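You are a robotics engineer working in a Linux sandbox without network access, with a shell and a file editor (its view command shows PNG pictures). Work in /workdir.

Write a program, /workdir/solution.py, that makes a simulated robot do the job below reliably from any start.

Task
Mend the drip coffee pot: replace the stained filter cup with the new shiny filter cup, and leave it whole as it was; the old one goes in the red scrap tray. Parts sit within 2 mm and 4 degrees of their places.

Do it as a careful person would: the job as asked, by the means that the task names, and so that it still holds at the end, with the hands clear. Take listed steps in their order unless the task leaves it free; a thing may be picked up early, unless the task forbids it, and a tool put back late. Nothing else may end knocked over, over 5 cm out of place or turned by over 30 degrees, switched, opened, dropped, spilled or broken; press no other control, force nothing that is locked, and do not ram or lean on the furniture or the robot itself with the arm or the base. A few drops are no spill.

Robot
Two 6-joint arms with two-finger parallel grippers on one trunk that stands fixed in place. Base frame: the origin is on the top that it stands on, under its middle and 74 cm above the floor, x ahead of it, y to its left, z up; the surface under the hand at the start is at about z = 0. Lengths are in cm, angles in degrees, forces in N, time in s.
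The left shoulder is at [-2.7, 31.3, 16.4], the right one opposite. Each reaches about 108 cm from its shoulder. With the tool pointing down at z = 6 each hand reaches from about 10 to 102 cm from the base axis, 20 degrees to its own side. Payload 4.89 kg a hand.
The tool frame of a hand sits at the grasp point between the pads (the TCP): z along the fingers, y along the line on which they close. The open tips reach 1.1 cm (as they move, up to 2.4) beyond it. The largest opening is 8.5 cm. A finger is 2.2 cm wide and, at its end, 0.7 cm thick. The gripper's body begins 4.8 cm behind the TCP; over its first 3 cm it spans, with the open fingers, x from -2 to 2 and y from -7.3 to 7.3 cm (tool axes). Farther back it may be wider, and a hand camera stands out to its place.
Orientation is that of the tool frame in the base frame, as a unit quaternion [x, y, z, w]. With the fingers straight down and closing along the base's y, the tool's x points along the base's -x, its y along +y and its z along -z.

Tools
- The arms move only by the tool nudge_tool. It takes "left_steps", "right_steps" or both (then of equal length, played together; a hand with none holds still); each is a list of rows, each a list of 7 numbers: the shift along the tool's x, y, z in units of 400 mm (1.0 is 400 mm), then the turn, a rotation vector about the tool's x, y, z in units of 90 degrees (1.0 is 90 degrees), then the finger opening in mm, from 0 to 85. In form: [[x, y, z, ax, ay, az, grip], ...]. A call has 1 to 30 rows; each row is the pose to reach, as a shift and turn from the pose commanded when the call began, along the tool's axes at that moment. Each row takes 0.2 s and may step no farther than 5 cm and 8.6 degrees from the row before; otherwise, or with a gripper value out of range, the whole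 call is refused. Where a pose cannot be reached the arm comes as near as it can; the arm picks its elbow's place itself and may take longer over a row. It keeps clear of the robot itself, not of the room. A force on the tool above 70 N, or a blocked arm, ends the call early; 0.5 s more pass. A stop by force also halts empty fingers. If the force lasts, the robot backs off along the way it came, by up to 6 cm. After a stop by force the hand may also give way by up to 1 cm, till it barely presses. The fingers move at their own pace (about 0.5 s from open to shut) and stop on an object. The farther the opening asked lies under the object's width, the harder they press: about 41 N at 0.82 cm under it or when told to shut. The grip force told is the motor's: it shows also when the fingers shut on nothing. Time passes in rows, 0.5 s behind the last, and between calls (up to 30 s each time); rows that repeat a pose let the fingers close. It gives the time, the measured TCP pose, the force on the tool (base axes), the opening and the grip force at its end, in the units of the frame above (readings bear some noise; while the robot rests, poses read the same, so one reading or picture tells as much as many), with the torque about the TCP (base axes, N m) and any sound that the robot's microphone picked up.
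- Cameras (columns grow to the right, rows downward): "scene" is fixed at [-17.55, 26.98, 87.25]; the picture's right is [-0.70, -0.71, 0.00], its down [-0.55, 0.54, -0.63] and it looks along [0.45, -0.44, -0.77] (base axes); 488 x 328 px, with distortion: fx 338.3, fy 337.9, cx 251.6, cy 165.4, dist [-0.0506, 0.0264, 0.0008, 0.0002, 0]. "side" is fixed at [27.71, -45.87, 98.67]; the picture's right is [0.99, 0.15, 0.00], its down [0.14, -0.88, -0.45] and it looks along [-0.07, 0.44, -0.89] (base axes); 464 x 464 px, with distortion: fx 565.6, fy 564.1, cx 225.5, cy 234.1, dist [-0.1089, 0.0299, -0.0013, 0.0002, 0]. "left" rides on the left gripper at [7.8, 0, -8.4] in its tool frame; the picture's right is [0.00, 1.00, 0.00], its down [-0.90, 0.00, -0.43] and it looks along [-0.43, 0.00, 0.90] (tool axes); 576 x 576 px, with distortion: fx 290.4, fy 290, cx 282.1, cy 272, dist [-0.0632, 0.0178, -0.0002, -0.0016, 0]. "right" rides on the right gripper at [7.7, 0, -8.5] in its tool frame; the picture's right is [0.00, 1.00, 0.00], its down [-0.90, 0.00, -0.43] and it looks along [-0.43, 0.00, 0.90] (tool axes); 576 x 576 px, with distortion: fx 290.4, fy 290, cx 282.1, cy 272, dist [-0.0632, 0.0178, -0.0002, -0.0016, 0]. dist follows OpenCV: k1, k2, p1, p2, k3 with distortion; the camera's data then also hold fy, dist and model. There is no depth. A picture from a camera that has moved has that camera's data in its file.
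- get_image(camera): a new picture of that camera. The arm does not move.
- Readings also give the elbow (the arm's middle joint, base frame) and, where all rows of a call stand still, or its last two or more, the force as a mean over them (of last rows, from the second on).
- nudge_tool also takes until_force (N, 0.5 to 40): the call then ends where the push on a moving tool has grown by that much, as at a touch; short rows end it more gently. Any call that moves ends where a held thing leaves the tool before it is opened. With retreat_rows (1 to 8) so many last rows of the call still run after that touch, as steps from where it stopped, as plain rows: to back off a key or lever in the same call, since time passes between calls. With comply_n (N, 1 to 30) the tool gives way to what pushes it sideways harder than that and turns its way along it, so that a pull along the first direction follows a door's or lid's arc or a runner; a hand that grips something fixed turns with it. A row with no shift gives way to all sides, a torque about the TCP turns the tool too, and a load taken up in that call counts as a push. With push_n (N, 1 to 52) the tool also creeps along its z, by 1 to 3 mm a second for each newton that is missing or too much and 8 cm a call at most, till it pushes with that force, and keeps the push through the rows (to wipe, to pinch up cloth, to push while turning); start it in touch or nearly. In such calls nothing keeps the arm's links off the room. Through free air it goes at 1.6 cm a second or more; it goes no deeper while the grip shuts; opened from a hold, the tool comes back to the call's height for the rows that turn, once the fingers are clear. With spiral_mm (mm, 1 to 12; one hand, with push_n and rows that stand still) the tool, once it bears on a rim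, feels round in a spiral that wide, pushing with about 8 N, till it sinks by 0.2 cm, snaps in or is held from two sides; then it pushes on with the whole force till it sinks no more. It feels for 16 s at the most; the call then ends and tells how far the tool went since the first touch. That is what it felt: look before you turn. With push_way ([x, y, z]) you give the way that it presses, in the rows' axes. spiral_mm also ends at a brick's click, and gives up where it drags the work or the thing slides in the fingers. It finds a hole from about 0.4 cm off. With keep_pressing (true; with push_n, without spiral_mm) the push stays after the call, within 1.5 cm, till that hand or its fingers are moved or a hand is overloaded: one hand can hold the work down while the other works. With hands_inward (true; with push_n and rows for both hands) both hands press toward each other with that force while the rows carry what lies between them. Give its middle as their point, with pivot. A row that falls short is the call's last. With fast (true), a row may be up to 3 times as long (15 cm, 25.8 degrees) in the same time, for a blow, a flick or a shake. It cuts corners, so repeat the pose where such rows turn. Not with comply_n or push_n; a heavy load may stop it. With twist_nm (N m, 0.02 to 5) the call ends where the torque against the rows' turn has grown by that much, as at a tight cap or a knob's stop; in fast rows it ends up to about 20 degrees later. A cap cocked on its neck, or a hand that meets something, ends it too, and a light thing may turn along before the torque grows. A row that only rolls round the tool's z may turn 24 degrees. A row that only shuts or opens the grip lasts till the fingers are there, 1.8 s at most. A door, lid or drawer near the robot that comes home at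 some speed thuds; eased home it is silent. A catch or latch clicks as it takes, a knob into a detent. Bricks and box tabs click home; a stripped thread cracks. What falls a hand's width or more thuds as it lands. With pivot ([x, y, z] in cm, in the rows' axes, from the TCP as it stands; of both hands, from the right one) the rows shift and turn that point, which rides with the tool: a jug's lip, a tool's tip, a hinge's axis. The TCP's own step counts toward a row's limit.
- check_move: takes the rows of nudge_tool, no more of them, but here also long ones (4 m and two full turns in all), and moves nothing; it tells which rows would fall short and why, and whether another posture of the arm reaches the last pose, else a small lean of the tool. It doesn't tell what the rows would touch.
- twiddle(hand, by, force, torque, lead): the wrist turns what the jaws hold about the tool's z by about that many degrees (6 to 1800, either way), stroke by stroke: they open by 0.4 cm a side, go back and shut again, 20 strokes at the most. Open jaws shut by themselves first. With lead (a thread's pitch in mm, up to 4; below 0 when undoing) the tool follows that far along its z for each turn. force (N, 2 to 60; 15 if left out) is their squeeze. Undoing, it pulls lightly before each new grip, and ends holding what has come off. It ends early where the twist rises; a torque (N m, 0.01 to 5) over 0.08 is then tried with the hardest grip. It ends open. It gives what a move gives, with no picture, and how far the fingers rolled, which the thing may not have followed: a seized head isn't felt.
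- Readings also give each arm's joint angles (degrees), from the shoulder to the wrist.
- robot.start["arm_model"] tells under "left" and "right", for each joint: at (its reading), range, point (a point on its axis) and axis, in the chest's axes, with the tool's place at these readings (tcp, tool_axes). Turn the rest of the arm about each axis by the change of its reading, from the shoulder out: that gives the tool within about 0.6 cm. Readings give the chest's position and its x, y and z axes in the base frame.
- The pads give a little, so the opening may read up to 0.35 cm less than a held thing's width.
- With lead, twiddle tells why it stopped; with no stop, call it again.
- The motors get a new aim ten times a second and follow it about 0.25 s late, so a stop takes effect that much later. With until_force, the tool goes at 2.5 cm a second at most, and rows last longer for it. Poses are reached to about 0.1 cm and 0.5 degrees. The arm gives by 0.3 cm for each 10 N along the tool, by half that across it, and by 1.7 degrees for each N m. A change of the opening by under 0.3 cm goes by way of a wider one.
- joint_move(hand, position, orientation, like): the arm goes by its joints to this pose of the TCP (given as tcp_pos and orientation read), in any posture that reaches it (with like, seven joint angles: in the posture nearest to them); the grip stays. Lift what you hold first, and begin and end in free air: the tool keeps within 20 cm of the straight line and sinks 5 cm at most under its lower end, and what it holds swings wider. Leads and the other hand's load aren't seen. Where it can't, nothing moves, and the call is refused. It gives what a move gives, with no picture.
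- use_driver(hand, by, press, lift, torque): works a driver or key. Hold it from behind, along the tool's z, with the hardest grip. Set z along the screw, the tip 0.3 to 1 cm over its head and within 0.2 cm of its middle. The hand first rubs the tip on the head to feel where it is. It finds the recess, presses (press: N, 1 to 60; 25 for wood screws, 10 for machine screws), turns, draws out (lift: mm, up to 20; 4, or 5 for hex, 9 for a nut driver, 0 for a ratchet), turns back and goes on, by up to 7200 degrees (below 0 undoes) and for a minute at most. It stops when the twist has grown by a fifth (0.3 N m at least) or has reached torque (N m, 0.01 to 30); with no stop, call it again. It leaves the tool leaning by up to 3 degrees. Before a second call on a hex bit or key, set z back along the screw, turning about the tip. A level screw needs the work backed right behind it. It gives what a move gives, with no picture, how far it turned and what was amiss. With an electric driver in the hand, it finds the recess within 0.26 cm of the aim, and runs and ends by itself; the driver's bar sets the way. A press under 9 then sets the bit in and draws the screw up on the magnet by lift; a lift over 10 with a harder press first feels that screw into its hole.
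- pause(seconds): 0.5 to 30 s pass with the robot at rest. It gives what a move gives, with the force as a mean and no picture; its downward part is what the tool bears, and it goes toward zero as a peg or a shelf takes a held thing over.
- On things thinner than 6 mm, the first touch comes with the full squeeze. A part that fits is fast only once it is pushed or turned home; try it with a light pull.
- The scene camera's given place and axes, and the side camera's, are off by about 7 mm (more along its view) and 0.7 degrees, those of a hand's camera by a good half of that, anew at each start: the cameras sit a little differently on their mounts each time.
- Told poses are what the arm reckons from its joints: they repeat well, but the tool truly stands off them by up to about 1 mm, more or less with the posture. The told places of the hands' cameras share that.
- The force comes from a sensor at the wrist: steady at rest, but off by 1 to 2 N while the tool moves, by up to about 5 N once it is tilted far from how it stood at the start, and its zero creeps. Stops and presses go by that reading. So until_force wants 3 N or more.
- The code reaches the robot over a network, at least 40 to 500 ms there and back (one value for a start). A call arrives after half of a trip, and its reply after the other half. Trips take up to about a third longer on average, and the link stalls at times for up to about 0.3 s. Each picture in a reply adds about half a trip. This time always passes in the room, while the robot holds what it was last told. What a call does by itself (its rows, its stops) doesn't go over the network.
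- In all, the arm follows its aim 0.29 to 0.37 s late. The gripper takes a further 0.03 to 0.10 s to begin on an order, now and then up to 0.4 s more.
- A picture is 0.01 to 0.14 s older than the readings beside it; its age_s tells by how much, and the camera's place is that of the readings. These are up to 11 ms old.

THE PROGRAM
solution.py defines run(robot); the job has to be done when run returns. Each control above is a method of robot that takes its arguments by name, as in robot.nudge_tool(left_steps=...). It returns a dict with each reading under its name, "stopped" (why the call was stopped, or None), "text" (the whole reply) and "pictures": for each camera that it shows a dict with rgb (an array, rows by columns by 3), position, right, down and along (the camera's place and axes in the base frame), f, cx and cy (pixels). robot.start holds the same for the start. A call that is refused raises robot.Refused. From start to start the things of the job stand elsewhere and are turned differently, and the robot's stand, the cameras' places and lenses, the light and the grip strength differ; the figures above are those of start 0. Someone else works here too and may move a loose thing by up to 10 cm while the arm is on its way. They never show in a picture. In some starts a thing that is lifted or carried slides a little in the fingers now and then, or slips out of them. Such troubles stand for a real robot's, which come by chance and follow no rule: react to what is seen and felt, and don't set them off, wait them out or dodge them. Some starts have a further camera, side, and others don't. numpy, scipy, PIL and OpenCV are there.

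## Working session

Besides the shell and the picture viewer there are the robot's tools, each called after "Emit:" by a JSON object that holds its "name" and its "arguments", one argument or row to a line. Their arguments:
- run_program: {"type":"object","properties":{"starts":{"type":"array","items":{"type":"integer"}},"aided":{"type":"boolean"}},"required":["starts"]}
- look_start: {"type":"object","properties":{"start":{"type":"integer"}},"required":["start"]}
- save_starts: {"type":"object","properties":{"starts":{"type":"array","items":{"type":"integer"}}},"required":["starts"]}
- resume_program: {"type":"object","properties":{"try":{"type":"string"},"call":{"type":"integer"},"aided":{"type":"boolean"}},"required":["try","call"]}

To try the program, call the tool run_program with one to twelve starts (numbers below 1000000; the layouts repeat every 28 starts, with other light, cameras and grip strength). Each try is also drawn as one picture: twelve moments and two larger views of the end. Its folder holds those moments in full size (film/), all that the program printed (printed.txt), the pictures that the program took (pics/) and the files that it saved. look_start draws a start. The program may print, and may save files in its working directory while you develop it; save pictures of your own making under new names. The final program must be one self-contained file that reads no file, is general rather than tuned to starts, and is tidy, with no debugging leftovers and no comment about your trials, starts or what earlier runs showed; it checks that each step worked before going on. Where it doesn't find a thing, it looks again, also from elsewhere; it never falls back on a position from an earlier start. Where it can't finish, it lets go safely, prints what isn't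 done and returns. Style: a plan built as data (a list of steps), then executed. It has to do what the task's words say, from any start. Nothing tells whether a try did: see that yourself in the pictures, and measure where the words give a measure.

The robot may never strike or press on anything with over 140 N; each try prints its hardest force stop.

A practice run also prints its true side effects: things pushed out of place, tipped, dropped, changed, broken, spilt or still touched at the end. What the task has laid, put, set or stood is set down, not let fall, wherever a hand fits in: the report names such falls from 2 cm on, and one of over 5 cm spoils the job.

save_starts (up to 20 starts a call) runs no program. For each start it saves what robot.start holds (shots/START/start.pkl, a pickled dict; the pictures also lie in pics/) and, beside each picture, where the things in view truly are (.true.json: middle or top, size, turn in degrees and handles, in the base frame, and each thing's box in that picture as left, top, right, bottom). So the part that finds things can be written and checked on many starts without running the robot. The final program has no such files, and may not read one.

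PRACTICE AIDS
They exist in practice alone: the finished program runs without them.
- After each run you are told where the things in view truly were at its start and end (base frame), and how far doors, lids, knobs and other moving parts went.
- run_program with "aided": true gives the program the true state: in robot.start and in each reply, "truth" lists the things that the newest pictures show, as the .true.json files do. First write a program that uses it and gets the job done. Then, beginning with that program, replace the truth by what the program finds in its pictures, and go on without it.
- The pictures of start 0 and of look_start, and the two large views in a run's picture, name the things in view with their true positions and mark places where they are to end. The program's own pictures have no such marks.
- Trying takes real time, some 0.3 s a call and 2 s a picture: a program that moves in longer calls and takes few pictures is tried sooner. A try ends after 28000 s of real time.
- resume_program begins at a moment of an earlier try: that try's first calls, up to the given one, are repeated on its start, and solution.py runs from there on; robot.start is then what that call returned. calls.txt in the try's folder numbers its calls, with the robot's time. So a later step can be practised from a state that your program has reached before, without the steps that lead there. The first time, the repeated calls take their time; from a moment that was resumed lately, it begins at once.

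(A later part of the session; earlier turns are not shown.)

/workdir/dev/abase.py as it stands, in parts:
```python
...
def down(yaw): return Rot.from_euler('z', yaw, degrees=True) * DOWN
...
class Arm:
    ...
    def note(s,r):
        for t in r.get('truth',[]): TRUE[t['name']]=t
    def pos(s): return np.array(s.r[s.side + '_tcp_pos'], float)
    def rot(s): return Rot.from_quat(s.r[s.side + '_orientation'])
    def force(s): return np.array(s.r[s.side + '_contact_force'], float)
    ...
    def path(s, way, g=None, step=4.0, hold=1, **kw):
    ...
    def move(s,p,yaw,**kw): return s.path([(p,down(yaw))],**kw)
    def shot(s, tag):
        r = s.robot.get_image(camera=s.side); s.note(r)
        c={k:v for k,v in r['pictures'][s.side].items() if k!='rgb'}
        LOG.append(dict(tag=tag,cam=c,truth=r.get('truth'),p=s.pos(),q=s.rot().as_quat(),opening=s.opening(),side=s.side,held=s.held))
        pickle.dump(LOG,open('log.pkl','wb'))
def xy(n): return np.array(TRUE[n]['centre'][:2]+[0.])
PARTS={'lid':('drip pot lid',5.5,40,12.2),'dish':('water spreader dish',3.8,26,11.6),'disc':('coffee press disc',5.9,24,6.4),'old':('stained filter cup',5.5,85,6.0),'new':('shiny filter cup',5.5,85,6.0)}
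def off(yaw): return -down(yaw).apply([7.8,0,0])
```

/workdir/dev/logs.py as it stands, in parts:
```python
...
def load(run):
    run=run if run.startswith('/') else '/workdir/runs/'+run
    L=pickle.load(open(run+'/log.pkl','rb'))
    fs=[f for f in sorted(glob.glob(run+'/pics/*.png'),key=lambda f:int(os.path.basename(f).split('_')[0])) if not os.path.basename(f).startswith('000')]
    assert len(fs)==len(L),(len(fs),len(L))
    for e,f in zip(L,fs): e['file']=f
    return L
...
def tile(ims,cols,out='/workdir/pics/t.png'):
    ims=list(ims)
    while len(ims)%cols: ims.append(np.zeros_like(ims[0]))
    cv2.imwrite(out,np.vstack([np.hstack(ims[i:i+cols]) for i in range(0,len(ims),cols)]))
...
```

```bash
cd /workdir; cat runs/010_start5/printed.txt | cut -c1-190
```

```text
move left t=38.5 [ 25.7 -11.5  17.7] err [ 0.02 -0.04  0.05] 0.4 F [ 0.7 -1.1  2.4] op 1.79 28.2 j1 56.1  
move left t=40.2 [ 25.7 -11.5  19.7] err [-0.05  0.03 -0.04] 0.3 F [-0.4 -0.6 -0.7] op 1.79 28.7 j1 56.2  
move left t=41.9 [ 25.7 -11.5  23.7] err [0.01 0.03 0.02] 0.3 F [-0.1 -1.  -0.7] op 1.79 29.2 j1 56.2  
{'name': 'water spreader dish', 'centre': [25.7, -11.5, 12.9], 'size': [6.2, 6.2, 2.6], 'yaw': -89.0, 'tilt': 0, 'foot_top_z': [11.6, 14.2]}
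W [0.3, -0.9, -0.6] [0.13, 0.04, -0.01]
0 0 rise seat 0.21 ([25.7, -11.5, 14.5], -89.0, -89.0) F [ 0.6 -0.6 -0.3] lid [-0.03 -0.01 -3.05] dish [25.7, -11.5, 12.9] 0  [0.6, -0.4, -0.3]
1 0 rise seat 0.11 ([25.7, -11.5, 14.5], -89.0, -89.0) F [-0.2 -0.1 -0.6] lid [-0.06  0.05 -3.11] dish [25.7, -11.5, 12.9] 0  [-0.6, -0.4, -0.3]
2 0 rise seat 0.23 ([25.7, -11.5, 14.5], -89.0, -89.0) F [ 0.  -0.4 -0.3] lid [ 0.01  0.   -3.01] dish [25.6, -11.5, 12.9] 0  [-0.6, 0.3, -0.4]
3 0 rise seat 0.18 ([25.6, -11.5, 14.5], -89.0, -90.0) F [-0.4 -0.5  0.1] lid [-0.13 -0.04 -3.05] dish [25.6, -11.5, 12.9] 0  [0.5, -0.2, -0.7]
4 0 rise seat 0.18 ([25.5, -11.5, 14.5], -89.0, -90.0) F [ 0.2 -0.7  0.1] lid [-0.01 -0.01 -3.12] dish [25.6, -11.5, 12.9] 0  [-0.2, -0.4, -0.6]
5 0 rise seat 0.24 ([25.6, -11.5, 14.5], -89.0, -89.0) F [ 0.2  0.1 -0.3] lid [ 0.05 -0.04 -3.08] dish [25.7, -11.5, 12.9] 0  [-0.1, -0.4, -0.2]
6 0 rise seat 0.76 ([25.6, -11.5, 14.5], -89.0, -89.0) F [ 0.3  0.1 -0.2] lid [-0.01  0.06 -3.  ] dish [25.6, -11.5, 12.9] 0  [0.3, -0.8, -0.6]
7 0 rise seat 0.19 ([25.6, -11.5, 14.5], -89.0, -89.0) F [ 0.  -0.4  0. ] lid [ 0.03  0.02 -3.09] dish [25.6, -11.5, 12.9] 0  [-0.3, -1.1, -0.9]
8 0 still seat 0.23 ([25.6, -11.5, 14.5], -89.0, -89.0) F [ 0.   0.  -0.1] lid [ 0.05  0.   -3.07] dish [25.6, -11.5, 12.9] 0  [-0.4, -0.2, 0.1]
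9 0 still seat 0.20 ([25.6, -11.5, 14.5], -89.0, -89.0) F [ 0.1  0.1 -0.1] lid [ 0.02 -0.01 -3.18] dish [25.6, -11.5, 12.9] 0  [0.4, -0.2, -0.4]
10 0 still seat 0.24 ([25.7, -11.4, 14.5], -89.0, -89.0) F [-0.6 -0.2 -0.2] lid [-0.06  0.06 -3.1 ] dish [25.6, -11.5, 12.9] 0  [-0.4, 0.2, 0.8]
11 0 still seat 0.16 ([25.5, -11.5, 14.5], -90.0, -90.0) F [ 0.  -1.1  0.4] lid [ 0.04  0.   -3.16] dish [25.6, -11.5, 12.9] 0  [0.3, -0.2, -0.1]
12 0 still seat 0.73 ([25.6, -11.5, 14.5], -89.0, -89.0) F [-0.1 -0.1  0.2] lid [ 0.03  0.07 -3.01] dish [25.6, -11.5, 12.9] 0  [0.0, -0.9, -0.2]
13 0 still seat 0.24 ([25.6, -11.4, 14.5], -89.0, -89.0) F [ 0.4 -0.1  1.1] lid [ 0.01  0.07 -2.99] dish [25.6, -11.5, 12.9] 0  [0.2, -0.5, -0.1]
14 0 still seat 0.14 ([25.6, -11.5, 14.5], -89.0, -89.0) F [-0.2 -0.3  0.7] lid [ 0.    0.02 -3.13] dish [25.6, -11.5, 12.9] 0  [-0.5, -0.5, -0.1]
15 0 still seat 0.15 ([25.6, -11.5, 14.5], -89.0, -89.0) F [ 0.6 -0.6  0.9] lid [ 0.08  0.05 -3.06] dish [25.7, -11.4, 12.9] 0  [-0.1, -0.4, -0.1]
16 3 rise seat 0.04 ([25.7, -11.4, 14.5], -89.0, -89.0) F [ 0.1 -0.2  0. ] lid [ 0.01  0.05 -3.15] dish [25.7, -11.4, 12.9] 0  [-0.1, 0.0, -0.6]
17 3 rise seat -0.05 ([25.7, -11.4, 14.5], -89.0, -89.0) F [ 0.1 -0.4  0.2] lid [ 0.01  0.01 -3.08] dish [25.7, -11.4, 12.9] 0  [0.2, -0.8, -0.3]
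18 3 rise seat 0.01 ([25.7, -11.4, 14.5], -89.0, -89.0) F [-0.1 -0.2 -0.1] lid [ 0.04  0.01 -3.07] dish [25.7, -11.4, 12.9] 0  [-0.1, -0.5, -0.4]
19 3 rise seat 0.01 ([25.8, -11.4, 14.5], -89.0, -88.0) F [ 0.1  0.  -0.5] lid [ 0.06 -0.04 -3.11] dish [25.8, -11.4, 12.9] 0  [-0.1, -0.3, -0.2]
20 3 rise seat -0.05 ([25.9, -11.4, 14.5], -89.0, -89.0) F [0.5 0.  0.1] lid [-0.01  0.03 -3.1 ] dish [25.9, -11.4, 12.9] 0  [0.1, -0.4, 0.2]
21 3 rise seat -0.07 ([25.9, -11.4, 14.5], -89.0, -89.0) F [ 0.4 -0.2  0.1] lid [ 0.14 -0.01 -3.  ] dish [25.9, -11.4, 12.9] 0  [0.2, 0.1, 0.0]
22 3 rise seat -0.01 ([26.0, -11.4, 14.5], -89.0, -88.0) F [ 0.1 -0.5 -0.4] lid [ 0.06  0.01 -3.14] dish [25.9, -11.4, 12.9] 0  [0.2, -0.5, -0.6]
23 3 rise seat -0.02 ([26.0, -11.4, 14.5], -89.0, -89.0) F [ 0.  -0.5 -0.1] lid [ 0.08  0.05 -2.99] dish [25.9, -11.4, 12.9] 0  [-0.1, -0.7, -0.9]
24 8 rise seat 0.01 ([25.9, -11.4, 14.5], -89.0, -88.0) F [-0.6 -0.5 -0.8] lid [-0.01  0.02 -3.03] dish [25.9, -11.4, 12.9] 0  [-0.5, 0.0, 0.0]
25 8 rise seat -0.04 ([25.9, -11.4, 14.5], -89.0, -89.0) F [-0.3 -0.3 -0.3] lid [ 0.03  0.03 -3.03] dish [25.9, -11.4, 12.9] 0  [0.0, -0.2, -0.1]
26 8 rise seat -0.03 ([25.9, -11.4, 14.5], -88.0, -89.0) F [ 0.3 -0.5 -0.3] lid [ 0.05  0.04 -2.98] dish [25.9, -11.4, 12.9] 0  [0.1, -0.5, 0.0]
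27 8 rise seat 0.00 ([26.0, -11.4, 14.5], -88.0, -89.0) F [ 0.3 -0.4  0.1] lid [-0.06  0.02 -3.06] dish [25.9, -11.4, 12.9] 0  [0.1, -0.5, -0.3]
28 8 rise seat 0.01 ([25.9, -11.4, 14.5], -88.0, -89.0) F [ 0.4 -0.7 -0.8] lid [ 0.08  0.03 -3.1 ] dish [25.9, -11.4, 12.9] 0  [0.6, -0.3, 0.0]
29 8 rise seat -0.06 ([26.0, -11.4, 14.5], -88.0, -89.0) F [-0.3 -0.2  0.1] lid [-0.04  0.   -3.06] dish [25.9, -11.4, 12.9] 0  [-0.1, -0.4, -0.3]
```

```bash
cd /workdir; cat > dev/e7.py <<'E'
def run(robot):
    A=Arm(robot,'left'); p=np.array([25.7,-11.5,0]); A.grip=40
    import io,contextlib
    def quiet(f,*a,**k):
        with contextlib.redirect_stdout(io.StringIO()): return f(*a,**k)
    def rows(ps,gs,**kw):
        p0,R0=A.pos(),A.rot()
        r=[[*map(float,R0.inv().apply(q-p0)/40),*map(float,(R0.inv()*down(0)).as_rotvec(degrees=True)/90),float(g)] for q,g in zip(ps,gs)]
        A.r=robot.nudge_tool(left_steps=r,**kw); A.note(A.r)
    D='water spreader dish'; Ld='drip pot lid'; C='stained filter cup'
    A.move(p+17.7*Z,0,g=0,hold=2); A.move(p+19.7*Z,0,step=0.5,hold=0); A.move(p+23.7*Z,0,step=2); A.shot('lift')
    print(TRUE.get(D))
    T=[]
    for rep in range(3):
      for d in [(0,0),(0,0),(0.15,0),(-0.15,0),(0,0.15),(0,-0.15)]:
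        for st in (0.5,0.1): T.append((d,st))
    for i,(d,st) in enumerate(T):
        q=xy(C); seat=14.45-(TRUE[Ld]['centre'][2]-A.pos()[2]); e=xy(Ld)-A.pos(); e[2]=0
        quiet(A.move,q-e+(seat+1.3)*Z,0,step=2,g=0)
        quiet(A.move,q-e+(seat-0.6)*Z,0,step=0.25,until_force=3)
        s=A.pos()[2]-seat
        quiet(A.move,A.pos(),0,g=30,hold=2)
        l0=TRUE[Ld]['centre'],TRUE[Ld]['yaw'],TRUE[D]['yaw']
        q=xy(Ld)
        quiet(A.move,q+17.9*Z,0,g=30,hold=2)
        quiet(A.move,q+17.9*Z,0,g=0,hold=2)
        q=q+[*d,0]
        if any(d): quiet(A.move,q+17.9*Z,0,hold=1)
        f=A.force()
        if st<0.5: quiet(A.move,q+19.1*Z,0,step=st,hold=0)
        quiet(A.move,q+19.9*Z,0,step=0.5,hold=0)
        print(i,d,st,'seat %.2f'%s,l0,'F',f,'lid',np.round(TRUE[Ld]['centre']-A.pos(),2),TRUE[Ld]['tilt'],'dish',TRUE[D]['centre'],TRUE[D]['tilt'],TRUE[D]['yaw'],'cup',TRUE[C]['centre'],'STUCK' if TRUE[D]['centre'][2]>13.3 else '')
E
cat dev/abase.py dev/e7.py > solution.py
```

```text
(no output)
```

Emit:
{"name": "resume_program", "arguments": {
  "try": "008_start5",
  "call": 18,
  "aided": true
}}

```text
start 5: the program ran to its end; ended at 479 s after 262 calls; force stops 0; side effects: wj pot lid is still touched; picture: runs/011_start5/film.png
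truly, at the start (base frame, cm): drip pot middle [25.7, -11.6, 4.2], turned -90.0 degrees; shiny filter cup middle [28.7, -23.9, 4.2], turned -180.0 degrees; drip pot lid middle [25.7, -11.5, 14.5], turned -90.0 degrees; stained filter cup middle [25.7, -11.5, 9.4], turned -90.0 degrees; scrap top [29.4, 15.3, 0.4], turned -74.0 degrees; drip coffee pot leaflet middle [49.6, -10.2, 13.3], turned -90.0 degrees; dial middle [80.0, -14.0, 20.8], turned to 0.0 degrees (shut 0.0, open 355.0); kitchen timer middle [80.0, -14.0, 17.7], turned 0.0 degrees; kitchen scale middle [83.0, -40.0, 16.9], turned 0.0 degrees
truly, at the end (base frame, cm): drip pot middle [25.7, -11.6, 4.2], turned -90.0 degrees; shiny filter cup middle [28.7, -23.9, 4.2], turned 180.0 degrees; water spreader dish middle [25.6, -11.5, 12.9], turned -94.0 degrees; drip pot lid middle [25.6, -11.5, 16.5], turned -94.0 degrees; stained filter cup middle [25.6, -11.4, 9.4], turned -89.0 degrees; scrap top [29.4, 15.3, 0.4], turned -74.0 degrees; coffee board middle [25.7, -11.5, 0.4], turned -90.0 degrees; drip coffee pot leaflet middle [49.6, -10.2, 13.3], turned -90.0 degrees; red scrap tray middle [29.4, 15.3, 1.4], turned -74.0 degrees
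truly, parts that move: dial turns from 0 (shut) to 355 (open) degrees: 0 at the start, 0 to 0 on the way, 0 at the end
0 -92.0 cup [25.6, -11.5, 9.4] 
21 (0, 0.15) 0.1 seat 0.69 ([25.6, -11.5, 14.5], -90.0, -92.0) F [ 0.3 -1.   3.4] lid [-0.08 -0.01 -3.51] 0 dish [25.5, -11.5, 12.9] 0 -92.0 cup [25.6, -11.5, 9.4] 
22 (0, -0.15) 0.5 seat 0.70 ([25.6, -11.5, 14.5], -90.0, -92.0) F [-0.2  1.1  4.1] lid [-0.01 -0.03 -3.5 ] 0 dish [25.6, -11.6, 12.9] 0 -93.0 cup [25.6, -11.5, 9.4] 
23 (0, -0.15) 0.1 seat -0.02 ([25.6, -11.5, 14.5], -90.0, -93.0) F [0.  0.  0.5] lid [ 0.   -0.04 -3.44] 0 dish [25.6, -11.6, 12.9] 0 -93.0 cup [25.6, -11.5, 9.4] 
24 (0, 0) 0.5 seat 0.84 ([25.6, -11.6, 14.5], -90.0, -93.0) F [ 0.6 -0.7  0.4] lid [ 0.01  0.05 -3.51] 0 dish [25.6, -11.6, 12.9] 0 -93.0 cup [25.6, -11.5, 9.4] 
25 (0, 0) 0.1 seat -0.03 ([25.5, -11.6, 14.5], -90.0, -93.0) F [0.2 0.7 1.1] lid [-0.06  0.06 -3.46] 0 dish [25.5, -11.6, 12.9] 0 -92.0 cup [25.6, -11.6, 9.4] 
26 (0, 0) 0.5 seat 0.75 ([25.5, -11.6, 14.5], -91.0, -92.0) F [0.4 0.7 2.9] lid [ 0.02 -0.03 -3.48] 1 dish [25.6, -11.6, 12.9] 0 -91.0 cup [25.6, -11.6, 9.4] 
27 (0, 0) 0.1 seat 0.01 ([25.6, -11.6, 14.5], -91.0, -91.0) F [-0.4  0.4  2.4] lid [ 0.11 -0.01 -3.45] 0 dish [25.7, -11.6, 12.9] 0 -91.0 cup [25.6, -11.6, 9.4] 
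28 (0.15, 0) 0.5 seat 0.02 ([25.5, -11.6, 14.5], -91.0, -91.0) F [ 0.7 -0.4  0.7] lid [ 0.06  0.06 -3.5 ] 0 dish [25.8, -11.6, 14.8] 0 -91.0 cup [25.6, -11.6, 9.4] STUCK
29 (0.15, 0) 0.1 seat 0.80 ([25.8, -11.4, 14.9], -91.0, -91.0) F [ 0.4 -0.3  0. ] lid [ 0.   -0.09 -2.99] 8 dish [25.6, -11.6, 12.9] 0 -92.0 cup [25.6, -11.6, 9.4] 
30 (-0.15, 0) 0.5 seat 1.15 ([25.7, -11.5, 14.5], -93.0, -92.0) F [ 1.1 -0.4  3.4] lid [ 0.02 -0.01 -3.51] 1 dish [25.5, -11.6, 12.9] 0 -93.0 cup [25.6, -11.6, 9.4] 
31 (-0.15, 0) 0.1 seat -0.02 ([25.6, -11.6, 14.5], -93.0, -93.0) F [ 2.4 -0.7  3.6] lid [-0.12 -0.05 -3.46] 1 dish [25.4, -11.6, 12.9] 0 -93.0 cup [25.6, -11.5, 9.4] 
32 (0, 0.15) 0.5 seat 0.81 ([25.5, -11.6, 14.5], -93.0, -93.0) F [ 0.1 -1.4  2.5] lid [ 0.01 -0.01 -3.52] 1 dish [25.5, -11.4, 12.9] 0 -93.0 cup [25.6, -11.5, 9.4] 
33 (0, 0.15) 0.1 seat 0.67 ([25.5, -11.5, 14.5], -94.0, -93.0) F [ 0.2 -3.1  3. ] lid [-0.07  0.   -3.47] 1 dish [25.5, -11.4, 12.9] 0 -95.0 cup [25.6, -11.4, 9.4] 
34 (0, -0.15) 0.5 seat 0.03 ([25.6, -11.3, 14.5], -94.0, -95.0) F [1.4 0.9 3.7] lid [ 0.01  0.   -3.48] 1 dish [25.6, -11.5, 14.8] 1 -94.0 cup [25.6, -11.4, 9.4] STUCK
35 (0, -0.15) 0.1 seat -0.02 ([25.6, -11.4, 14.5], -94.0, -94.0) F [0.1 0.3 0.2] lid [-0.03 -0.04 -3.41] 0 dish [25.6, -11.5, 12.9] 0 -94.0 cup [25.6, -11.4, 9.4]
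```

```bash
cd /workdir; cat runs/011_start5/printed.txt | cut -c1-190
```

```text
move left t=38.5 [ 25.7 -11.5  17.7] err [ 0.02 -0.04  0.05] 0.4 F [ 0.7 -1.1  2.4] op 1.79 28.2 j1 56.1  
move left t=40.2 [ 25.7 -11.5  19.7] err [-0.05  0.03 -0.04] 0.3 F [-0.4 -0.6 -0.7] op 1.79 28.7 j1 56.2  
move left t=41.9 [ 25.7 -11.5  23.7] err [0.01 0.03 0.02] 0.3 F [-0.1 -1.  -0.7] op 1.79 29.2 j1 56.2  
{'name': 'water spreader dish', 'centre': [25.7, -11.5, 12.9], 'size': [6.2, 6.2, 2.6], 'yaw': -89.0, 'tilt': 0, 'foot_top_z': [11.6, 14.2]}
0 (0, 0) 0.5 seat -0.01 ([25.7, -11.5, 14.5], -90.0, -90.0) F [-2.3  0.   2.7] lid [-0.02 -0.02 -3.56] 0 dish [25.6, -11.5, 14.8] 0 -89.0 cup [25.7, -11.5, 9.4] STUCK
1 (0, 0) 0.1 seat 0.80 ([25.5, -11.7, 14.9], -89.0, -89.0) F [ 0.1 -0.6  3.8] lid [ 0.05  0.15 -2.97] 8 dish [25.7, -11.5, 13.4] 9 -90.0 cup [25.7, -11.5, 9.4] STUCK
2 (0, 0) 0.5 seat 1.07 ([25.7, -11.6, 14.5], -90.0, -90.0) F [ 0.  -0.6  0.6] lid [ 0.01  0.03 -3.49] 0 dish [25.7, -11.6, 12.9] 0 -90.0 cup [25.7, -11.5, 9.4] 
3 (0, 0) 0.1 seat -0.05 ([25.7, -11.6, 14.5], -90.0, -90.0) F [ 0.6 -0.1  1.2] lid [-0.09  0.   -3.5 ] 0 dish [25.6, -11.6, 12.9] 0 -90.0 cup [25.6, -11.6, 9.4] 
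4 (0.15, 0) 0.5 seat -0.03 ([25.6, -11.6, 14.5], -90.0, -90.0) F [-0.3 -0.3  0.4] lid [ 0.    0.   -3.41] 0 dish [25.7, -11.6, 12.9] 0 -89.0 cup [25.7, -11.6, 9.4] 
5 (0.15, 0) 0.1 seat 0.05 ([25.7, -11.6, 14.5], -90.0, -89.0) F [-0.7 -0.6  0.7] lid [-0.02  0.02 -3.49] 0 dish [25.9, -11.6, 12.9] 0 -89.0 cup [25.8, -11.6, 9.4] 
6 (-0.15, 0) 0.5 seat -0.06 ([25.9, -11.5, 14.5], -90.0, -89.0) F [ 0.7 -0.3  0.3] lid [-0.1  -0.01 -3.42] 1 dish [25.7, -11.5, 12.9] 0 -89.0 cup [25.7, -11.6, 9.4] 
7 (-0.15, 0) 0.1 seat 0.02 ([25.7, -11.6, 14.5], -89.0, -89.0) F [-0.3  0.1  0. ] lid [-0.06  0.03 -3.47] 0 dish [25.6, -11.6, 12.9] 0 -89.0 cup [25.7, -11.6, 9.4] 
8 (0, 0.15) 0.5 seat 0.72 ([25.6, -11.6, 14.5], -90.0, -89.0) F [-0.6 -1.8  2.9] lid [ 0.1   0.04 -3.48] 0 dish [25.7, -11.4, 12.9] 0 -90.0 cup [25.7, -11.4, 9.4] 
9 (0, 0.15) 0.1 seat 0.00 ([25.7, -11.4, 14.5], -90.0, -90.0) F [-0.6 -1.8  2.7] lid [ 0.02  0.02 -3.45] 1 dish [25.7, -11.3, 12.9] 0 -89.0 cup [25.7, -11.4, 9.4] 
10 (0, -0.15) 0.5 seat 0.75 ([25.6, -11.4, 14.5], -89.0, -89.0) F [ 0.2 -0.3  0.6] lid [ 0.07 -0.04 -3.49] 1 dish [25.6, -11.5, 12.9] 0 -89.0 cup [25.7, -11.5, 9.4] 
11 (0, -0.15) 0.1 seat -0.02 ([25.6, -11.4, 14.5], -89.0, -90.0) F [0.5 0.7 0.6] lid [ 0.07 -0.03 -3.49] 0 dish [25.6, -11.5, 12.9] 0 -89.0 cup [25.6, -11.5, 9.4] 
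12 (0, 0) 0.5 seat -0.03 ([25.6, -11.5, 14.5], -89.0, -89.0) F [ 0.4 -0.2  0.1] lid [ 0.   -0.02 -3.51] 0 dish [25.6, -11.5, 14.9] 0 -89.0 cup [25.7, -11.5, 9.4] STUCK
13 (0, 0) 0.1 seat 0.83 ([25.5, -11.7, 14.9], -89.0, -89.0) F [-0.7 -0.1  2.9] lid [-0.02  0.07 -3.03] 8 dish [25.8, -11.5, 12.9] 0 -89.0 cup [25.7, -11.5, 9.4] 
14 (0, 0) 0.5 seat 1.14 ([25.7, -11.5, 14.5], -90.0, -90.0) F [-0.4 -1.   2.9] lid [ 0.01 -0.02 -3.44] 0 dish [25.7, -11.4, 12.9] 0 -91.0 cup [25.7, -11.5, 9.4] 
15 (0, 0) 0.1 seat 0.01 ([25.7, -11.5, 14.5], -90.0, -91.0) F [ 0.4 -0.1  1. ] lid [-0.11  0.01 -3.51] 0 dish [25.6, -11.5, 12.9] 0 -90.0 cup [25.7, -11.5, 9.4] 
16 (0.15, 0) 0.5 seat -0.06 ([25.7, -11.5, 14.5], -90.0, -90.0) F [-0.7  0.1  0.7] lid [ 0.07 -0.01 -3.43] 0 dish [25.8, -11.4, 12.9] 0 -89.0 cup [25.8, -11.5, 9.4] 
17 (0.15, 0) 0.1 seat 0.02 ([25.8, -11.5, 14.5], -90.0, -89.0) F [0.2 0.  1.2] lid [-0.01  0.02 -3.42] 0 dish [25.9, -11.5, 14.9] 0 -89.0 cup [25.8, -11.5, 9.4] STUCK
18 (-0.15, 0) 0.5 seat -0.02 ([25.7, -11.5, 14.5], -90.0, -90.0) F [ 1.8 -0.6  3.2] lid [-0.07  0.01 -3.5 ] 1 dish [25.5, -11.5, 12.9] 0 -92.0 cup [25.6, -11.5, 9.4] 
19 (-0.15, 0) 0.1 seat 0.74 ([25.6, -11.5, 14.5], -90.0, -92.0) F [0.1 0.  0.7] lid [ 0.03 -0.02 -3.51] 0 dish [25.5, -11.5, 12.9] 0 -92.0 cup [25.6, -11.5, 9.4] 
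20 (0, 0.15) 0.5 seat -0.05 ([25.5, -11.5, 14.5], -89.0, -92.0) F [ 0.3 -0.4  0.2] lid [-0.04  0.03 -3.51] 0 dish [25.5, -11.5, 12.9] 0 -92.0 cup [25.6, -11.5, 9.4] 
21 (0, 0.15) 0.1 seat 0.69 ([25.6, -11.5, 14.5], -90.0, -92.0) F [ 0.3 -1.   3.4] lid [-0.08 -0.01 -3.51] 0 dish [25.5, -11.5, 12.9] 0 -92.0 cup [25.6, -11.5, 9.4] 
22 (0, -0.15) 0.5 seat 0.70 ([25.6, -11.5, 14.5], -90.0, -92.0) F [-0.2  1.1  4.1] lid [-0.01 -0.03 -3.5 ] 0 dish [25.6, -11.6, 12.9] 0 -93.0 cup [25.6, -11.5, 9.4] 
23 (0, -0.15) 0.1 seat -0.02 ([25.6, -11.5, 14.5], -90.0, -93.0) F [0.  0.  0.5] lid [ 0.   -0.04 -3.44] 0 dish [25.6, -11.6, 12.9] 0 -93.0 cup [25.6, -11.5, 9.4] 
24 (0, 0) 0.5 seat 0.84 ([25.6, -11.6, 14.5], -90.0, -93.0) F [ 0.6 -0.7  0.4] lid [ 0.01  0.05 -3.51] 0 dish [25.6, -11.6, 12.9] 0 -93.0 cup [25.6, -11.5, 9.4] 
25 (0, 0) 0.1 seat -0.03 ([25.5, -11.6, 14.5], -90.0, -93.0) F [0.2 0.7 1.1] lid [-0.06  0.06 -3.46] 0 dish [25.5, -11.6, 12.9] 0 -92.0 cup [25.6, -11.6, 9.4] 
26 (0, 0) 0.5 seat 0.75 ([25.5, -11.6, 14.5], -91.0, -92.0) F [0.4 0.7 2.9] lid [ 0.02 -0.03 -3.48] 1 dish [25.6, -11.6, 12.9] 0 -91.0 cup [25.6, -11.6, 9.4] 
27 (0, 0) 0.1 seat 0.01 ([25.6, -11.6, 14.5], -91.0, -91.0) F [-0.4  0.4  2.4] lid [ 0.11 -0.01 -3.45] 0 dish [25.7, -11.6, 12.9] 0 -91.0 cup [25.6, -11.6, 9.4] 
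28 (0.15, 0) 0.5 seat 0.02 ([25.5, -11.6, 14.5], -91.0, -91.0) F [ 0.7 -0.4  0.7] lid [ 0.06  0.06 -3.5 ] 0 dish [25.8, -11.6, 14.8] 0 -91.0 cup [25.6, -11.6, 9.4] STUCK
29 (0.15, 0) 0.1 seat 0.80 ([25.8, -11.4, 14.9], -91.0, -91.0) F [ 0.4 -0.3  0. ] lid [ 0.   -0.09 -2.99] 8 dish [25.6, -11.6, 12.9] 0 -92.0 cup [25.6, -11.6, 9.4] 
30 (-0.15, 0) 0.5 seat 1.15 ([25.7, -11.5, 14.5], -93.0, -92.0) F [ 1.1 -0.4  3.4] lid [ 0.02 -0.01 -3.51] 1 dish [25.5, -11.6, 12.9] 0 -93.0 cup [25.6, -11.6, 9.4] 
31 (-0.15, 0) 0.1 seat -0.02 ([25.6, -11.6, 14.5], -93.0, -93.0) F [ 2.4 -0.7  3.6] lid [-0.12 -0.05 -3.46] 1 dish [25.4, -11.6, 12.9] 0 -93.0 cup [25.6, -11.5, 9.4] 
32 (0, 0.15) 0.5 seat 0.81 ([25.5, -11.6, 14.5], -93.0, -93.0) F [ 0.1 -1.4  2.5] lid [ 0.01 -0.01 -3.52] 1 dish [25.5, -11.4, 12.9] 0 -93.0 cup [25.6, -11.5, 9.4] 
33 (0, 0.15) 0.1 seat 0.67 ([25.5, -11.5, 14.5], -94.0, -93.0) F [ 0.2 -3.1  3. ] lid [-0.07  0.   -3.47] 1 dish [25.5, -11.4, 12.9] 0 -95.0 cup [25.6, -11.4, 9.4] 
34 (0, -0.15) 0.5 seat 0.03 ([25.6, -11.3, 14.5], -94.0, -95.0) F [1.4 0.9 3.7] lid [ 0.01  0.   -3.48] 1 dish [25.6, -11.5, 14.8] 1 -94.0 cup [25.6, -11.4, 9.4] STUCK
35 (0, -0.15) 0.1 seat -0.02 ([25.6, -11.4, 14.5], -94.0, -94.0) F [0.1 0.3 0.2] lid [-0.03 -0.04 -3.41] 0 dish [25.6, -11.5, 12.9] 0 -94.0 cup [25.6, -11.4, 9.4] 
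```

```bash
cd /workdir; cat > dev/e8.py <<'E'
def run(robot):
    A=Arm(robot,'left'); p=np.array([25.7,-11.5,0]); A.grip=40
    import io,contextlib
    def quiet(f,*a,**k):
        with contextlib.redirect_stdout(io.StringIO()): return f(*a,**k)
    def rows(ps,gs,yaws=None,**kw):
        p0,R0=A.pos(),A.rot(); yaws=yaws or [0]*len(ps)
        r=[[*map(float,R0.inv().apply(q-p0)/40),*map(float,(R0.inv()*down(y)).as_rotvec(degrees=True)/90),float(g)] for q,g,y in zip(ps,gs,yaws)]
        A.r=robot.nudge_tool(left_steps=r,**kw); A.note(A.r); A.grip=gs[-1]
    D='water spreader dish'; Ld='drip pot lid'; C='stained filter cup'
    A.move(p+17.7*Z,0,g=0,hold=2); A.move(p+19.7*Z,0,step=0.5,hold=0); A.move(p+23.7*Z,0,step=2); A.shot('lift')
    quiet(A.move,p+19*Z,0,step=1)
    for i in range(70):
        mode=('still','rise')[i%2]
        q=xy(D); seat=14.45-(TRUE[Ld]['centre'][2]-A.pos()[2]); e=xy(Ld)-A.pos(); e[2]=0
        quiet(A.move,q-e+(seat+1.1)*Z,0,step=2,g=0)
        quiet(A.move,q-e+(seat-0.6)*Z,0,step=0.25,until_force=3)
        s=A.pos()[2]-seat; c=A.pos()
        rows([c]*3,[30]*3)
        l0=TRUE[Ld]['centre'],TRUE[Ld]['yaw'],TRUE[D]['yaw'],TRUE[D]['tilt']
        q=xy(Ld)
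        if mode=='still':
            rows([q+17.8*Z]*3,[30]*3); rows([q+17.8*Z]*3,[0]*3); rows([q+18.3*Z,q+18.8*Z],[0]*2)
        else:
            rows([q+17.5*Z]*3,[24]*3); rows([q+(17.5+0.1*k)*Z for k in range(1,13)],[0]*12)
        up=TRUE[D]['centre'][2]
        print(i,mode,'seat %.2f'%s,l0,'lid',np.round(TRUE[Ld]['centre']-A.pos(),2),'dish',TRUE[D]['centre'],TRUE[D]['tilt'],TRUE[D]['yaw'],'STUCK' if up>13.3 else '')
        if up>13.3:
            c=A.pos()
            A.r=robot.pause(seconds=1); A.note(A.r); print('   after pause',TRUE[D]['centre'],TRUE[D]['tilt'])
            if TRUE[D]['centre'][2]>13.4:
                rows([c]*8,[0]*8,[5,-5,5,-5,5,-5,0,0],fast=True); print('   after twist',TRUE[D]['centre'],TRUE[D]['tilt'])
            if TRUE[D]['centre'][2]>13.4:
                rows([c+k*Z for k in (0.8,0,0.8,0,0.8,0,0)],[0]*7,fast=True); print('   after shake',TRUE[D]['centre'],TRUE[D]['tilt'])
E
cat dev/abase.py dev/e8.py > solution.py
```

```text
(no output)
```

Emit:
{"name": "resume_program", "arguments": {
  "try": "008_start5",
  "call": 18,
  "aided": true
}}

```text
start 5: the program ran to its end; ended at 721 s after 393 calls; force stops 0; side effects: wj pot lid is still touched; picture: runs/012_start5/film.png
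truly, at the start (base frame, cm): drip pot middle [25.7, -11.6, 4.2], turned -90.0 degrees; shiny filter cup middle [28.7, -23.9, 4.2], turned -180.0 degrees; drip pot lid middle [25.7, -11.5, 14.5], turned -90.0 degrees; stained filter cup middle [25.7, -11.5, 9.4], turned -90.0 degrees; scrap top [29.4, 15.3, 0.4], turned -74.0 degrees; drip coffee pot leaflet middle [49.6, -10.2, 13.3], turned -90.0 degrees; dial middle [80.0, -14.0, 20.8], turned to 0.0 degrees (shut 0.0, open 355.0); kitchen timer middle [80.0, -14.0, 17.7], turned 0.0 degrees; kitchen scale middle [83.0, -40.0, 16.9], turned 0.0 degrees
truly, at the end (base frame, cm): drip pot middle [25.7, -11.7, 4.2], turned -90.0 degrees; shiny filter cup middle [28.7, -23.9, 4.2], turned -180.0 degrees; water spreader dish middle [25.6, -11.5, 12.9], turned -90.0 degrees; drip pot lid middle [25.6, -11.4, 15.6], turned -90.0 degrees; stained filter cup middle [25.7, -11.5, 9.4], turned -90.0 degrees; scrap top [29.4, 15.3, 0.4], turned -74.0 degrees; coffee board middle [25.7, -11.5, 0.4], turned -90.0 degrees; drip coffee pot leaflet middle [49.6, -10.2, 13.3], turned -90.0 degrees; red scrap tray middle [29.4, 15.3, 1.4], turned -74.0 degrees
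truly, parts that move: dial turns from 0 (shut) to 355 (open) degrees: 0 at the start, 0 to 0 on the way, 0 at the end
 0) lid [-0.03  0.   -3.4 ] dish [25.6, -11.5, 12.9] 0 -89.0 
49 rise seat -0.03 ([25.6, -11.5, 14.5], -89.0, -89.0, 0) lid [ 0.   -0.02 -3.03] dish [25.5, -11.5, 12.9] 0 -89.0 
50 still seat 0.01 ([25.5, -11.5, 14.5], -89.0, -89.0, 0) lid [-0.02  0.01 -3.36] dish [25.5, -11.5, 12.9] 0 -89.0 
51 rise seat -0.05 ([25.5, -11.5, 14.5], -89.0, -89.0, 0) lid [ 0.01  0.02 -3.16] dish [25.5, -11.5, 12.9] 0 -89.0 
52 still seat -0.08 ([25.5, -11.5, 14.5], -89.0, -89.0, 0) lid [ 0.05  0.   -3.36] dish [25.5, -11.5, 12.9] 0 -89.0 
53 rise seat 0.01 ([25.4, -11.5, 14.5], -89.0, -89.0, 0) lid [ 0.03  0.03 -3.02] dish [25.5, -11.5, 12.9] 0 -89.0 
54 still seat 0.03 ([25.5, -11.5, 14.5], -89.0, -89.0, 0) lid [-0.07  0.03 -3.38] dish [25.5, -11.5, 12.9] 0 -90.0 
55 rise seat 0.74 ([25.5, -11.5, 14.5], -90.0, -90.0, 0) lid [ 0.02  0.04 -3.1 ] dish [25.6, -11.6, 12.9] 0 -90.0 
56 still seat 0.70 ([25.5, -11.6, 14.5], -90.0, -90.0, 0) lid [ 0.    0.   -3.52] dish [25.6, -11.6, 12.9] 0 -90.0 
57 rise seat -0.09 ([25.5, -11.6, 14.5], -90.0, -90.0, 0) lid [ 0.04 -0.01 -3.13] dish [25.6, -11.6, 12.9] 0 -90.0 
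58 still seat -0.06 ([25.6, -11.6, 14.5], -90.0, -90.0, 0) lid [-0.01  0.03 -3.36] dish [25.6, -11.6, 12.9] 0 -90.0 
59 rise seat -0.00 ([25.6, -11.6, 14.5], -90.0, -90.0, 0) lid [ 0.05  0.04 -3.11] dish [25.6, -11.5, 12.9] 0 -90.0 
60 still seat -0.06 ([25.6, -11.5, 14.5], -90.0, -90.0, 0) lid [ 0.03  0.05 -3.36] dish [25.7, -11.5, 12.9] 0 -90.0 
61 rise seat -0.01 ([25.7, -11.5, 14.5], -90.0, -90.0, 0) lid [ 0.04 -0.03 -3.07] dish [25.7, -11.4, 12.9] 0 -90.0 
62 still seat -0.05 ([25.7, -11.4, 14.5], -90.0, -90.0, 0) lid [-0.01 -0.01 -3.41] dish [25.7, -11.4, 12.9] 0 -90.0 
63 rise seat -0.07 ([25.7, -11.4, 14.5], -90.0, -90.0, 0) lid [-0.02  0.   -3.11] dish [25.7, -11.5, 12.9] 0 -90.0 
64 still seat -0.06 ([25.6, -11.5, 14.5], -90.0, -90.0, 0) lid [ 0.02  0.01 -3.34] dish [25.7, -11.4, 12.9] 0 -90.0 
65 rise seat -0.01 ([25.7, -11.4, 14.5], -90.0, -90.0, 0) lid [ 0.01 -0.02 -3.05] dish [25.7, -11.4, 12.9] 0 -90.0 
66 still seat 0.01 ([25.7, -11.4, 14.5], -90.0, -90.0, 0) lid [ 0.09  0.05 -3.3 ] dish [25.7, -11.4, 12.9] 0 -90.0 
67 rise seat 0.01 ([25.7, -11.5, 14.5], -90.0, -90.0, 0) lid [ 0.09  0.06 -3.14] dish [25.8, -11.4, 12.9] 0 -90.0 
68 still seat -0.02 ([25.8, -11.4, 14.5], -90.0, -90.0, 0) lid [-0.11  0.05 -3.38] dish [25.8, -11.4, 12.9] 0 -90.0 
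69 rise seat 0.68 ([25.7, -11.4, 14.5], -90.0, -90.0, 0) lid [-0.08  0.   -3.08] dish [25.6, -11.5, 12.9] 0 -90.0
```

```bash
cd /workdir; cat runs/012_start5/printed.txt | cut -c1-150 | awk '/STUCK|after/{print;next} /still/{s++} /rise/{r++} /seat 0.[5-9]|seat 1/{h++} END{print s,r,h}'
```

```text
26 still seat -0.07 ([25.7, -11.5, 14.5], -90.0, -90.0, 0) lid [-0.04  0.03 -3.39] dish [25.6, -11.5, 13.9] 0 -90.0 STUCK
   after pause [25.6, -11.5, 13.9] 0
   after twist [25.6, -11.5, 14.0] 0
   after shake [25.7, -11.5, 12.9] 0
34 35 9
```

```bash
cd /workdir; cat > dev/v0.py <<'E'
import math
import cv2
import numpy as np
from scipy.optimize import least_squares
from scipy.spatial.transform import Rotation as Rot

class View:
    def __init__(self, picture, mount=np.zeros(6)):
        self.picture=picture
        self.rgb = np.ascontiguousarray(picture['rgb'])
        self.matrix = np.array([[picture['f'], 0, picture['cx']], [0, picture.get('fy', picture['f']), picture['cy']], [0, 0, 1.0]])
        self.dist = np.array(picture.get('dist', [0] * 5), float)
        self.remount(mount)
    def remount(self,mount):
        told = np.array([self.picture[k] for k in ('right', 'down', 'along')], float).T
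        self.axes = told @ Rot.from_rotvec(mount[3:], degrees=True).as_matrix()
        self.eye = np.array(self.picture['position'], float) + told @ mount[:3]
    def project(self, points):
        c = (points - self.eye) @ self.axes
        depth = np.maximum(c[..., 2], 1e-3)
        x, y = c[..., 0] / depth, c[..., 1] / depth
        r2 = np.minimum(x * x + y * y, 4.0)
        k1, k2, p1, p2, k3 = self.dist
        s = 1 + r2 * (k1 + r2 * (k2 + r2 * k3))
        u = x * s + 2 * p1 * x * y + p2 * (r2 + 2 * x * x)
        v = y * s + p1 * (r2 + 2 * y * y) + 2 * p2 * x * y
        return np.stack([u * self.matrix[0, 0] + self.matrix[0, 2], v * self.matrix[1, 1] + self.matrix[1, 2]], -1)
    def ground(self,pixels,z):
        n=cv2.undistortPoints(np.array(pixels,float).reshape(-1,1,2),self.matrix,self.dist).reshape(-1,2)
        d=np.c_[n,np.ones(len(n))]@self.axes.T
        return self.eye+d*((z-self.eye[2])/d[:,2])[:,None]
    def sample(self,points,img=None):
        uv=self.project(points).astype(np.float32)
        return cv2.remap(self.rgb if img is None else img,uv[...,0],uv[...,1],cv2.INTER_LINEAR)
    def plan(self,c,z,half,res,img=None):
        a=np.arange(-round(half/res),round(half/res)+1)*res
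        X,Y=np.meshgrid(c[0]+a,c[1]+a,indexing='ij')
        P=np.stack([X,Y,np.full_like(X,z)],-1)
        return self.sample(P,img),P
E
cat > /tmp/t.py <<'E'
import sys,pickle,json; sys.path.insert(0,'dev')
from v0 import *; from logs import tile
ims=[]
for s in range(28):
    st=pickle.load(open(f'shots/{s}/start.pkl','rb'))
    T={t['name']:t for c in st['pictures'] for t in json.load(open(f'shots/{s}/pics/000_{c}.true.json'))['things']}
    tr=T.get('red scrap tray',{}).get('centre') or T['scrap']['top']
    out=[]
    for c,p in st['pictures'].items():
        v=View(p); im,P=v.plan((35,0),1.5,55,0.25)
        f=im.astype(float); R,G,B=f[...,0],f[...,1],f[...,2]
        m=((R>1.55*G)&(R>1.4*B)&(R>50)&(G-B<0.25*(R-G)+5)).astype(np.uint8)
        m=cv2.morphologyEx(m,cv2.MORPH_CLOSE,np.ones((3,3)))
        n,lab,stt,cen=cv2.connectedComponentsWithStats(m)
        bl=[(round(stt[i,4]/16),np.round(P[lab==i].mean(0)[:2]).tolist()) for i in range(1,n) if stt[i,4]/16>8]
        out.append((c,bl))
        if c=='scene':
            im=im.copy(); im[m>0]=(255,0,255); ims.append(cv2.resize(im[::-1,::-1,::-1],(220,220),interpolation=cv2.INTER_AREA))
    print(s,tr[:2],out)
tile(ims,7)
E
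python /tmp/t.py
```

```text
0 [25.9, 14.2] [('scene', [(60, [24.0, 10.0])]), ('right', []), ('left', [(144, [26.0, 13.0])]), ('side', [(132, [26.0, 14.0])])]
1 [15.7, 18.9] [('scene', [(150, [15.0, 18.0])]), ('right', []), ('left', []), ('side', [(183, [15.0, 19.0]), (34, [65.0, -5.0])])]
2 [22.2, 14.0] [('scene', []), ('right', []), ('left', [(144, [23.0, 14.0])]), ('side', [(152, [23.0, 15.0])])]
3 [37.3, -33.1] [('scene', [(168, [37.0, -33.0])]), ('right', [(154, [37.0, -33.0])]), ('left', []), ('side', [(90, [38.0, -32.0])])]
4 [16.6, 16.7] [('scene', [(155, [15.0, 18.0]), (30, [66.0, -2.0])]), ('right', []), ('left', [(26, [89.0, -23.0])]), ('side', [(144, [16.0, 17.0]), (36, [88.0, -14.0])])]
5 [29.4, 15.3] [('scene', [(150, [30.0, 16.0])]), ('right', []), ('left', [(30, [34.0, 15.0])]), ('side', [(177, [29.0, 15.0])])]
6 [15.2, 16.6] [('scene', [(74, [16.0, 13.0])]), ('right', []), ('left', [(56, [18.0, 17.0])]), ('side', [(153, [15.0, 17.0]), (48, [85.0, -15.0])])]
7 [15.3, 16.8] [('scene', [(151, [15.0, 17.0])]), ('right', []), ('left', []), ('side', [(192, [15.0, 17.0]), (40, [67.0, -1.0])])]
8 [38.9, -34.6] [('scene', [(181, [39.0, -34.0])]), ('right', [(160, [39.0, -35.0])]), ('left', []), ('side', [(133, [39.0, -35.0])])]
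9 [16.2, 17.8] [('scene', [(174, [15.0, 18.0])]), ('right', []), ('left', [(86, [19.0, 17.0])]), ('side', [(147, [17.0, 18.0]), (23, [88.0, -17.0])])]
10 [15.6, 16.0] [('scene', [(149, [16.0, 16.0])]), ('right', []), ('left', [(70, [18.0, 16.0])]), ('side', [(181, [15.0, 16.0]), (62, [63.0, -29.0])])]
11 [25.7, 15.5] [('scene', [(165, [28.0, 16.0])]), ('right', []), ('left', []), ('side', [(172, [26.0, 14.0])])]
12 [29.6, 15.6] [('scene', [(152, [29.0, 17.0])]), ('right', []), ('left', [(125, [30.0, 15.0])]), ('side', [(183, [29.0, 17.0])])]
13 [34.9, -32.5] [('scene', [(192, [34.0, -31.0])]), ('right', [(96, [35.0, -33.0])]), ('left', []), ('side', [(133, [36.0, -32.0])])]
14 [22.4, 14.8] [('scene', [(195, [20.0, 17.0])]), ('right', []), ('left', [(142, [23.0, 14.0])]), ('side', [(201, [25.0, 14.0])])]
15 [16.9, 15.4] [('scene', [(8, [15.0, 10.0]), (20, [87.0, -27.0])]), ('right', []), ('left', [(117, [18.0, 16.0])]), ('side', [(159, [18.0, 16.0])])]
16 [37.3, -34.7] [('scene', [(169, [37.0, -36.0])]), ('right', [(78, [40.0, -35.0])]), ('left', []), ('side', [(79, [38.0, -32.0])])]
17 [33.5, -32.6] [('scene', [(188, [33.0, -34.0])]), ('right', []), ('left', []), ('side', [(155, [34.0, -33.0])])]
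18 [38.7, -31.8] [('scene', [(150, [38.0, -32.0])]), ('right', [(161, [39.0, -32.0])]), ('left', []), ('side', [(184, [38.0, -32.0])])]
19 [16.5, 15.3] [('scene', [(151, [16.0, 15.0])]), ('right', []), ('left', [(16, [89.0, -24.0])]), ('side', [(163, [15.0, 18.0]), (54, [65.0, 5.0])])]
20 [25.8, 13.2] [('scene', [(135, [26.0, 13.0])]), ('right', []), ('left', []), ('side', [(146, [25.0, 14.0])])]
21 [27.9, 14.8] [('scene', [(162, [30.0, 15.0])]), ('right', []), ('left', [(128, [28.0, 15.0])]), ('side', [(134, [29.0, 19.0])])]
22 [16.5, 18.0] [('scene', [(169, [16.0, 17.0])]), ('right', []), ('left', [(81, [19.0, 18.0])]), ('side', [(152, [16.0, 19.0]), (25, [85.0, -19.0])])]
23 [26.7, 14.6] [('scene', [(137, [25.0, 15.0])]), ('right', []), ('left', []), ('side', [(153, [26.0, 15.0]), (21, [80.0, -8.0])])]
24 [17.4, 15.1] [('scene', [(164, [18.0, 15.0])]), ('right', []), ('left', [(93, [20.0, 15.0])]), ('side', [(163, [17.0, 15.0])])]
25 [16.3, 16.1] [('scene', [(149, [16.0, 17.0])]), ('right', []), ('left', [(78, [19.0, 16.0])]), ('side', [(114, [15.0, 16.0]), (56, [61.0, -11.0])])]
26 [17.7, 15.7] [('scene', [(172, [17.0, 16.0])]), ('right', []), ('left', [(106, [20.0, 16.0])]), ('side', [(145, [18.0, 16.0]), (22, [89.0, -16.0])])]
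27 [30.4, 14.9] [('scene', [(158, [31.0, 15.0])]), ('right', []), ('left', [(31, [35.0, 15.0])]), ('side', [(168, [29.0, 16.0]), (41, [79.0, -2.0])])]
```

View /workdir/pics/t.png

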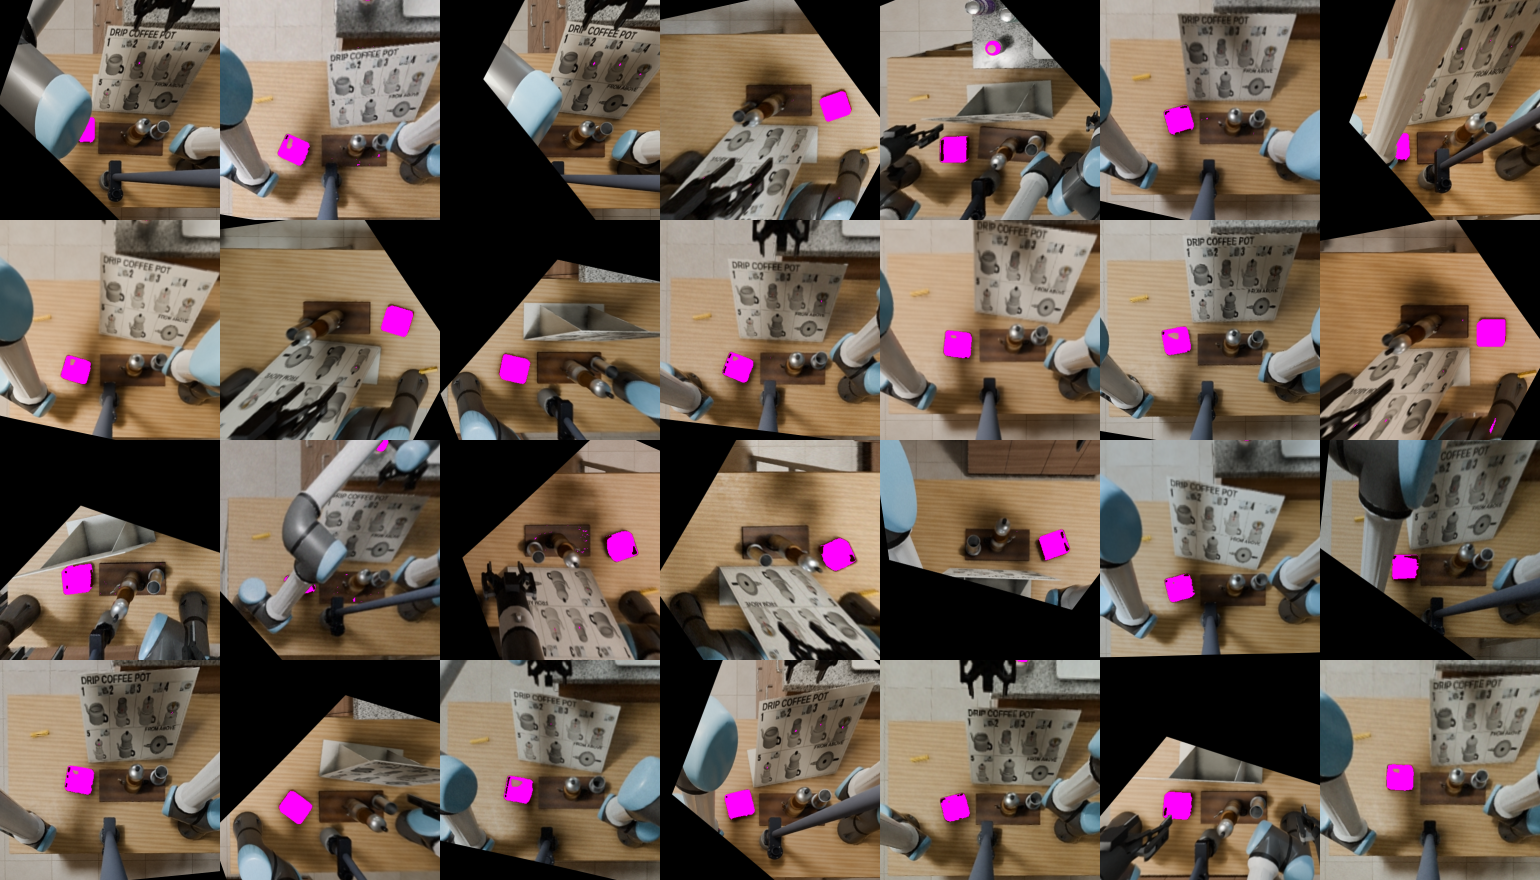

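```bash
cd /workdir; cat > /tmp/t.py <<'E'
import sys,pickle,json; sys.path.insert(0,'dev')
from v0 import *; from logs import *
L=load('008_start17')
N={'lid':'drip pot lid','dish':'water spreader dish','disc':'coffee press disc','old':'stained filter cup','new':'shiny filter cup','pot':'drip pot'}
ims=[]
for i,k,z in [(5,'lid',12.4),(12,'dish',13.0),(19,'old',12.8),(26,'old',12.8),(36+1,'pot',7.6),(33,'new',7.6),(40,'disc',1.0),(44,'new',12.8),(47,'dish',2.2),(51,'new',12.8),(54,'lid',1.0),(58,'dish',13.0)]:
    e=L[i]; T={t['name']:t for t in e['truth']}; t=T.get(N[k]) or T['drip pot']
    v=View(pic(e)); im,P=v.plan(t['centre'],z,4.8,0.025)
    im=((im/255.)**0.6*255).astype(np.uint8)[:,:,::-1].copy()
    for r in (1,2,3,4): cv2.line(im,(192+40*r,188),(192+40*r,196),(0,255,0),1); cv2.line(im,(192-40*r,188),(192-40*r,196),(0,255,0),1)
    cv2.putText(im,e['tag']+' %.1f'%(v.eye[2]-z),(3,14),0,0.5,(0,255,255),1); ims.append(im)
tile(ims,4)
E
python /tmp/t.py
```

```text
(no output)
```

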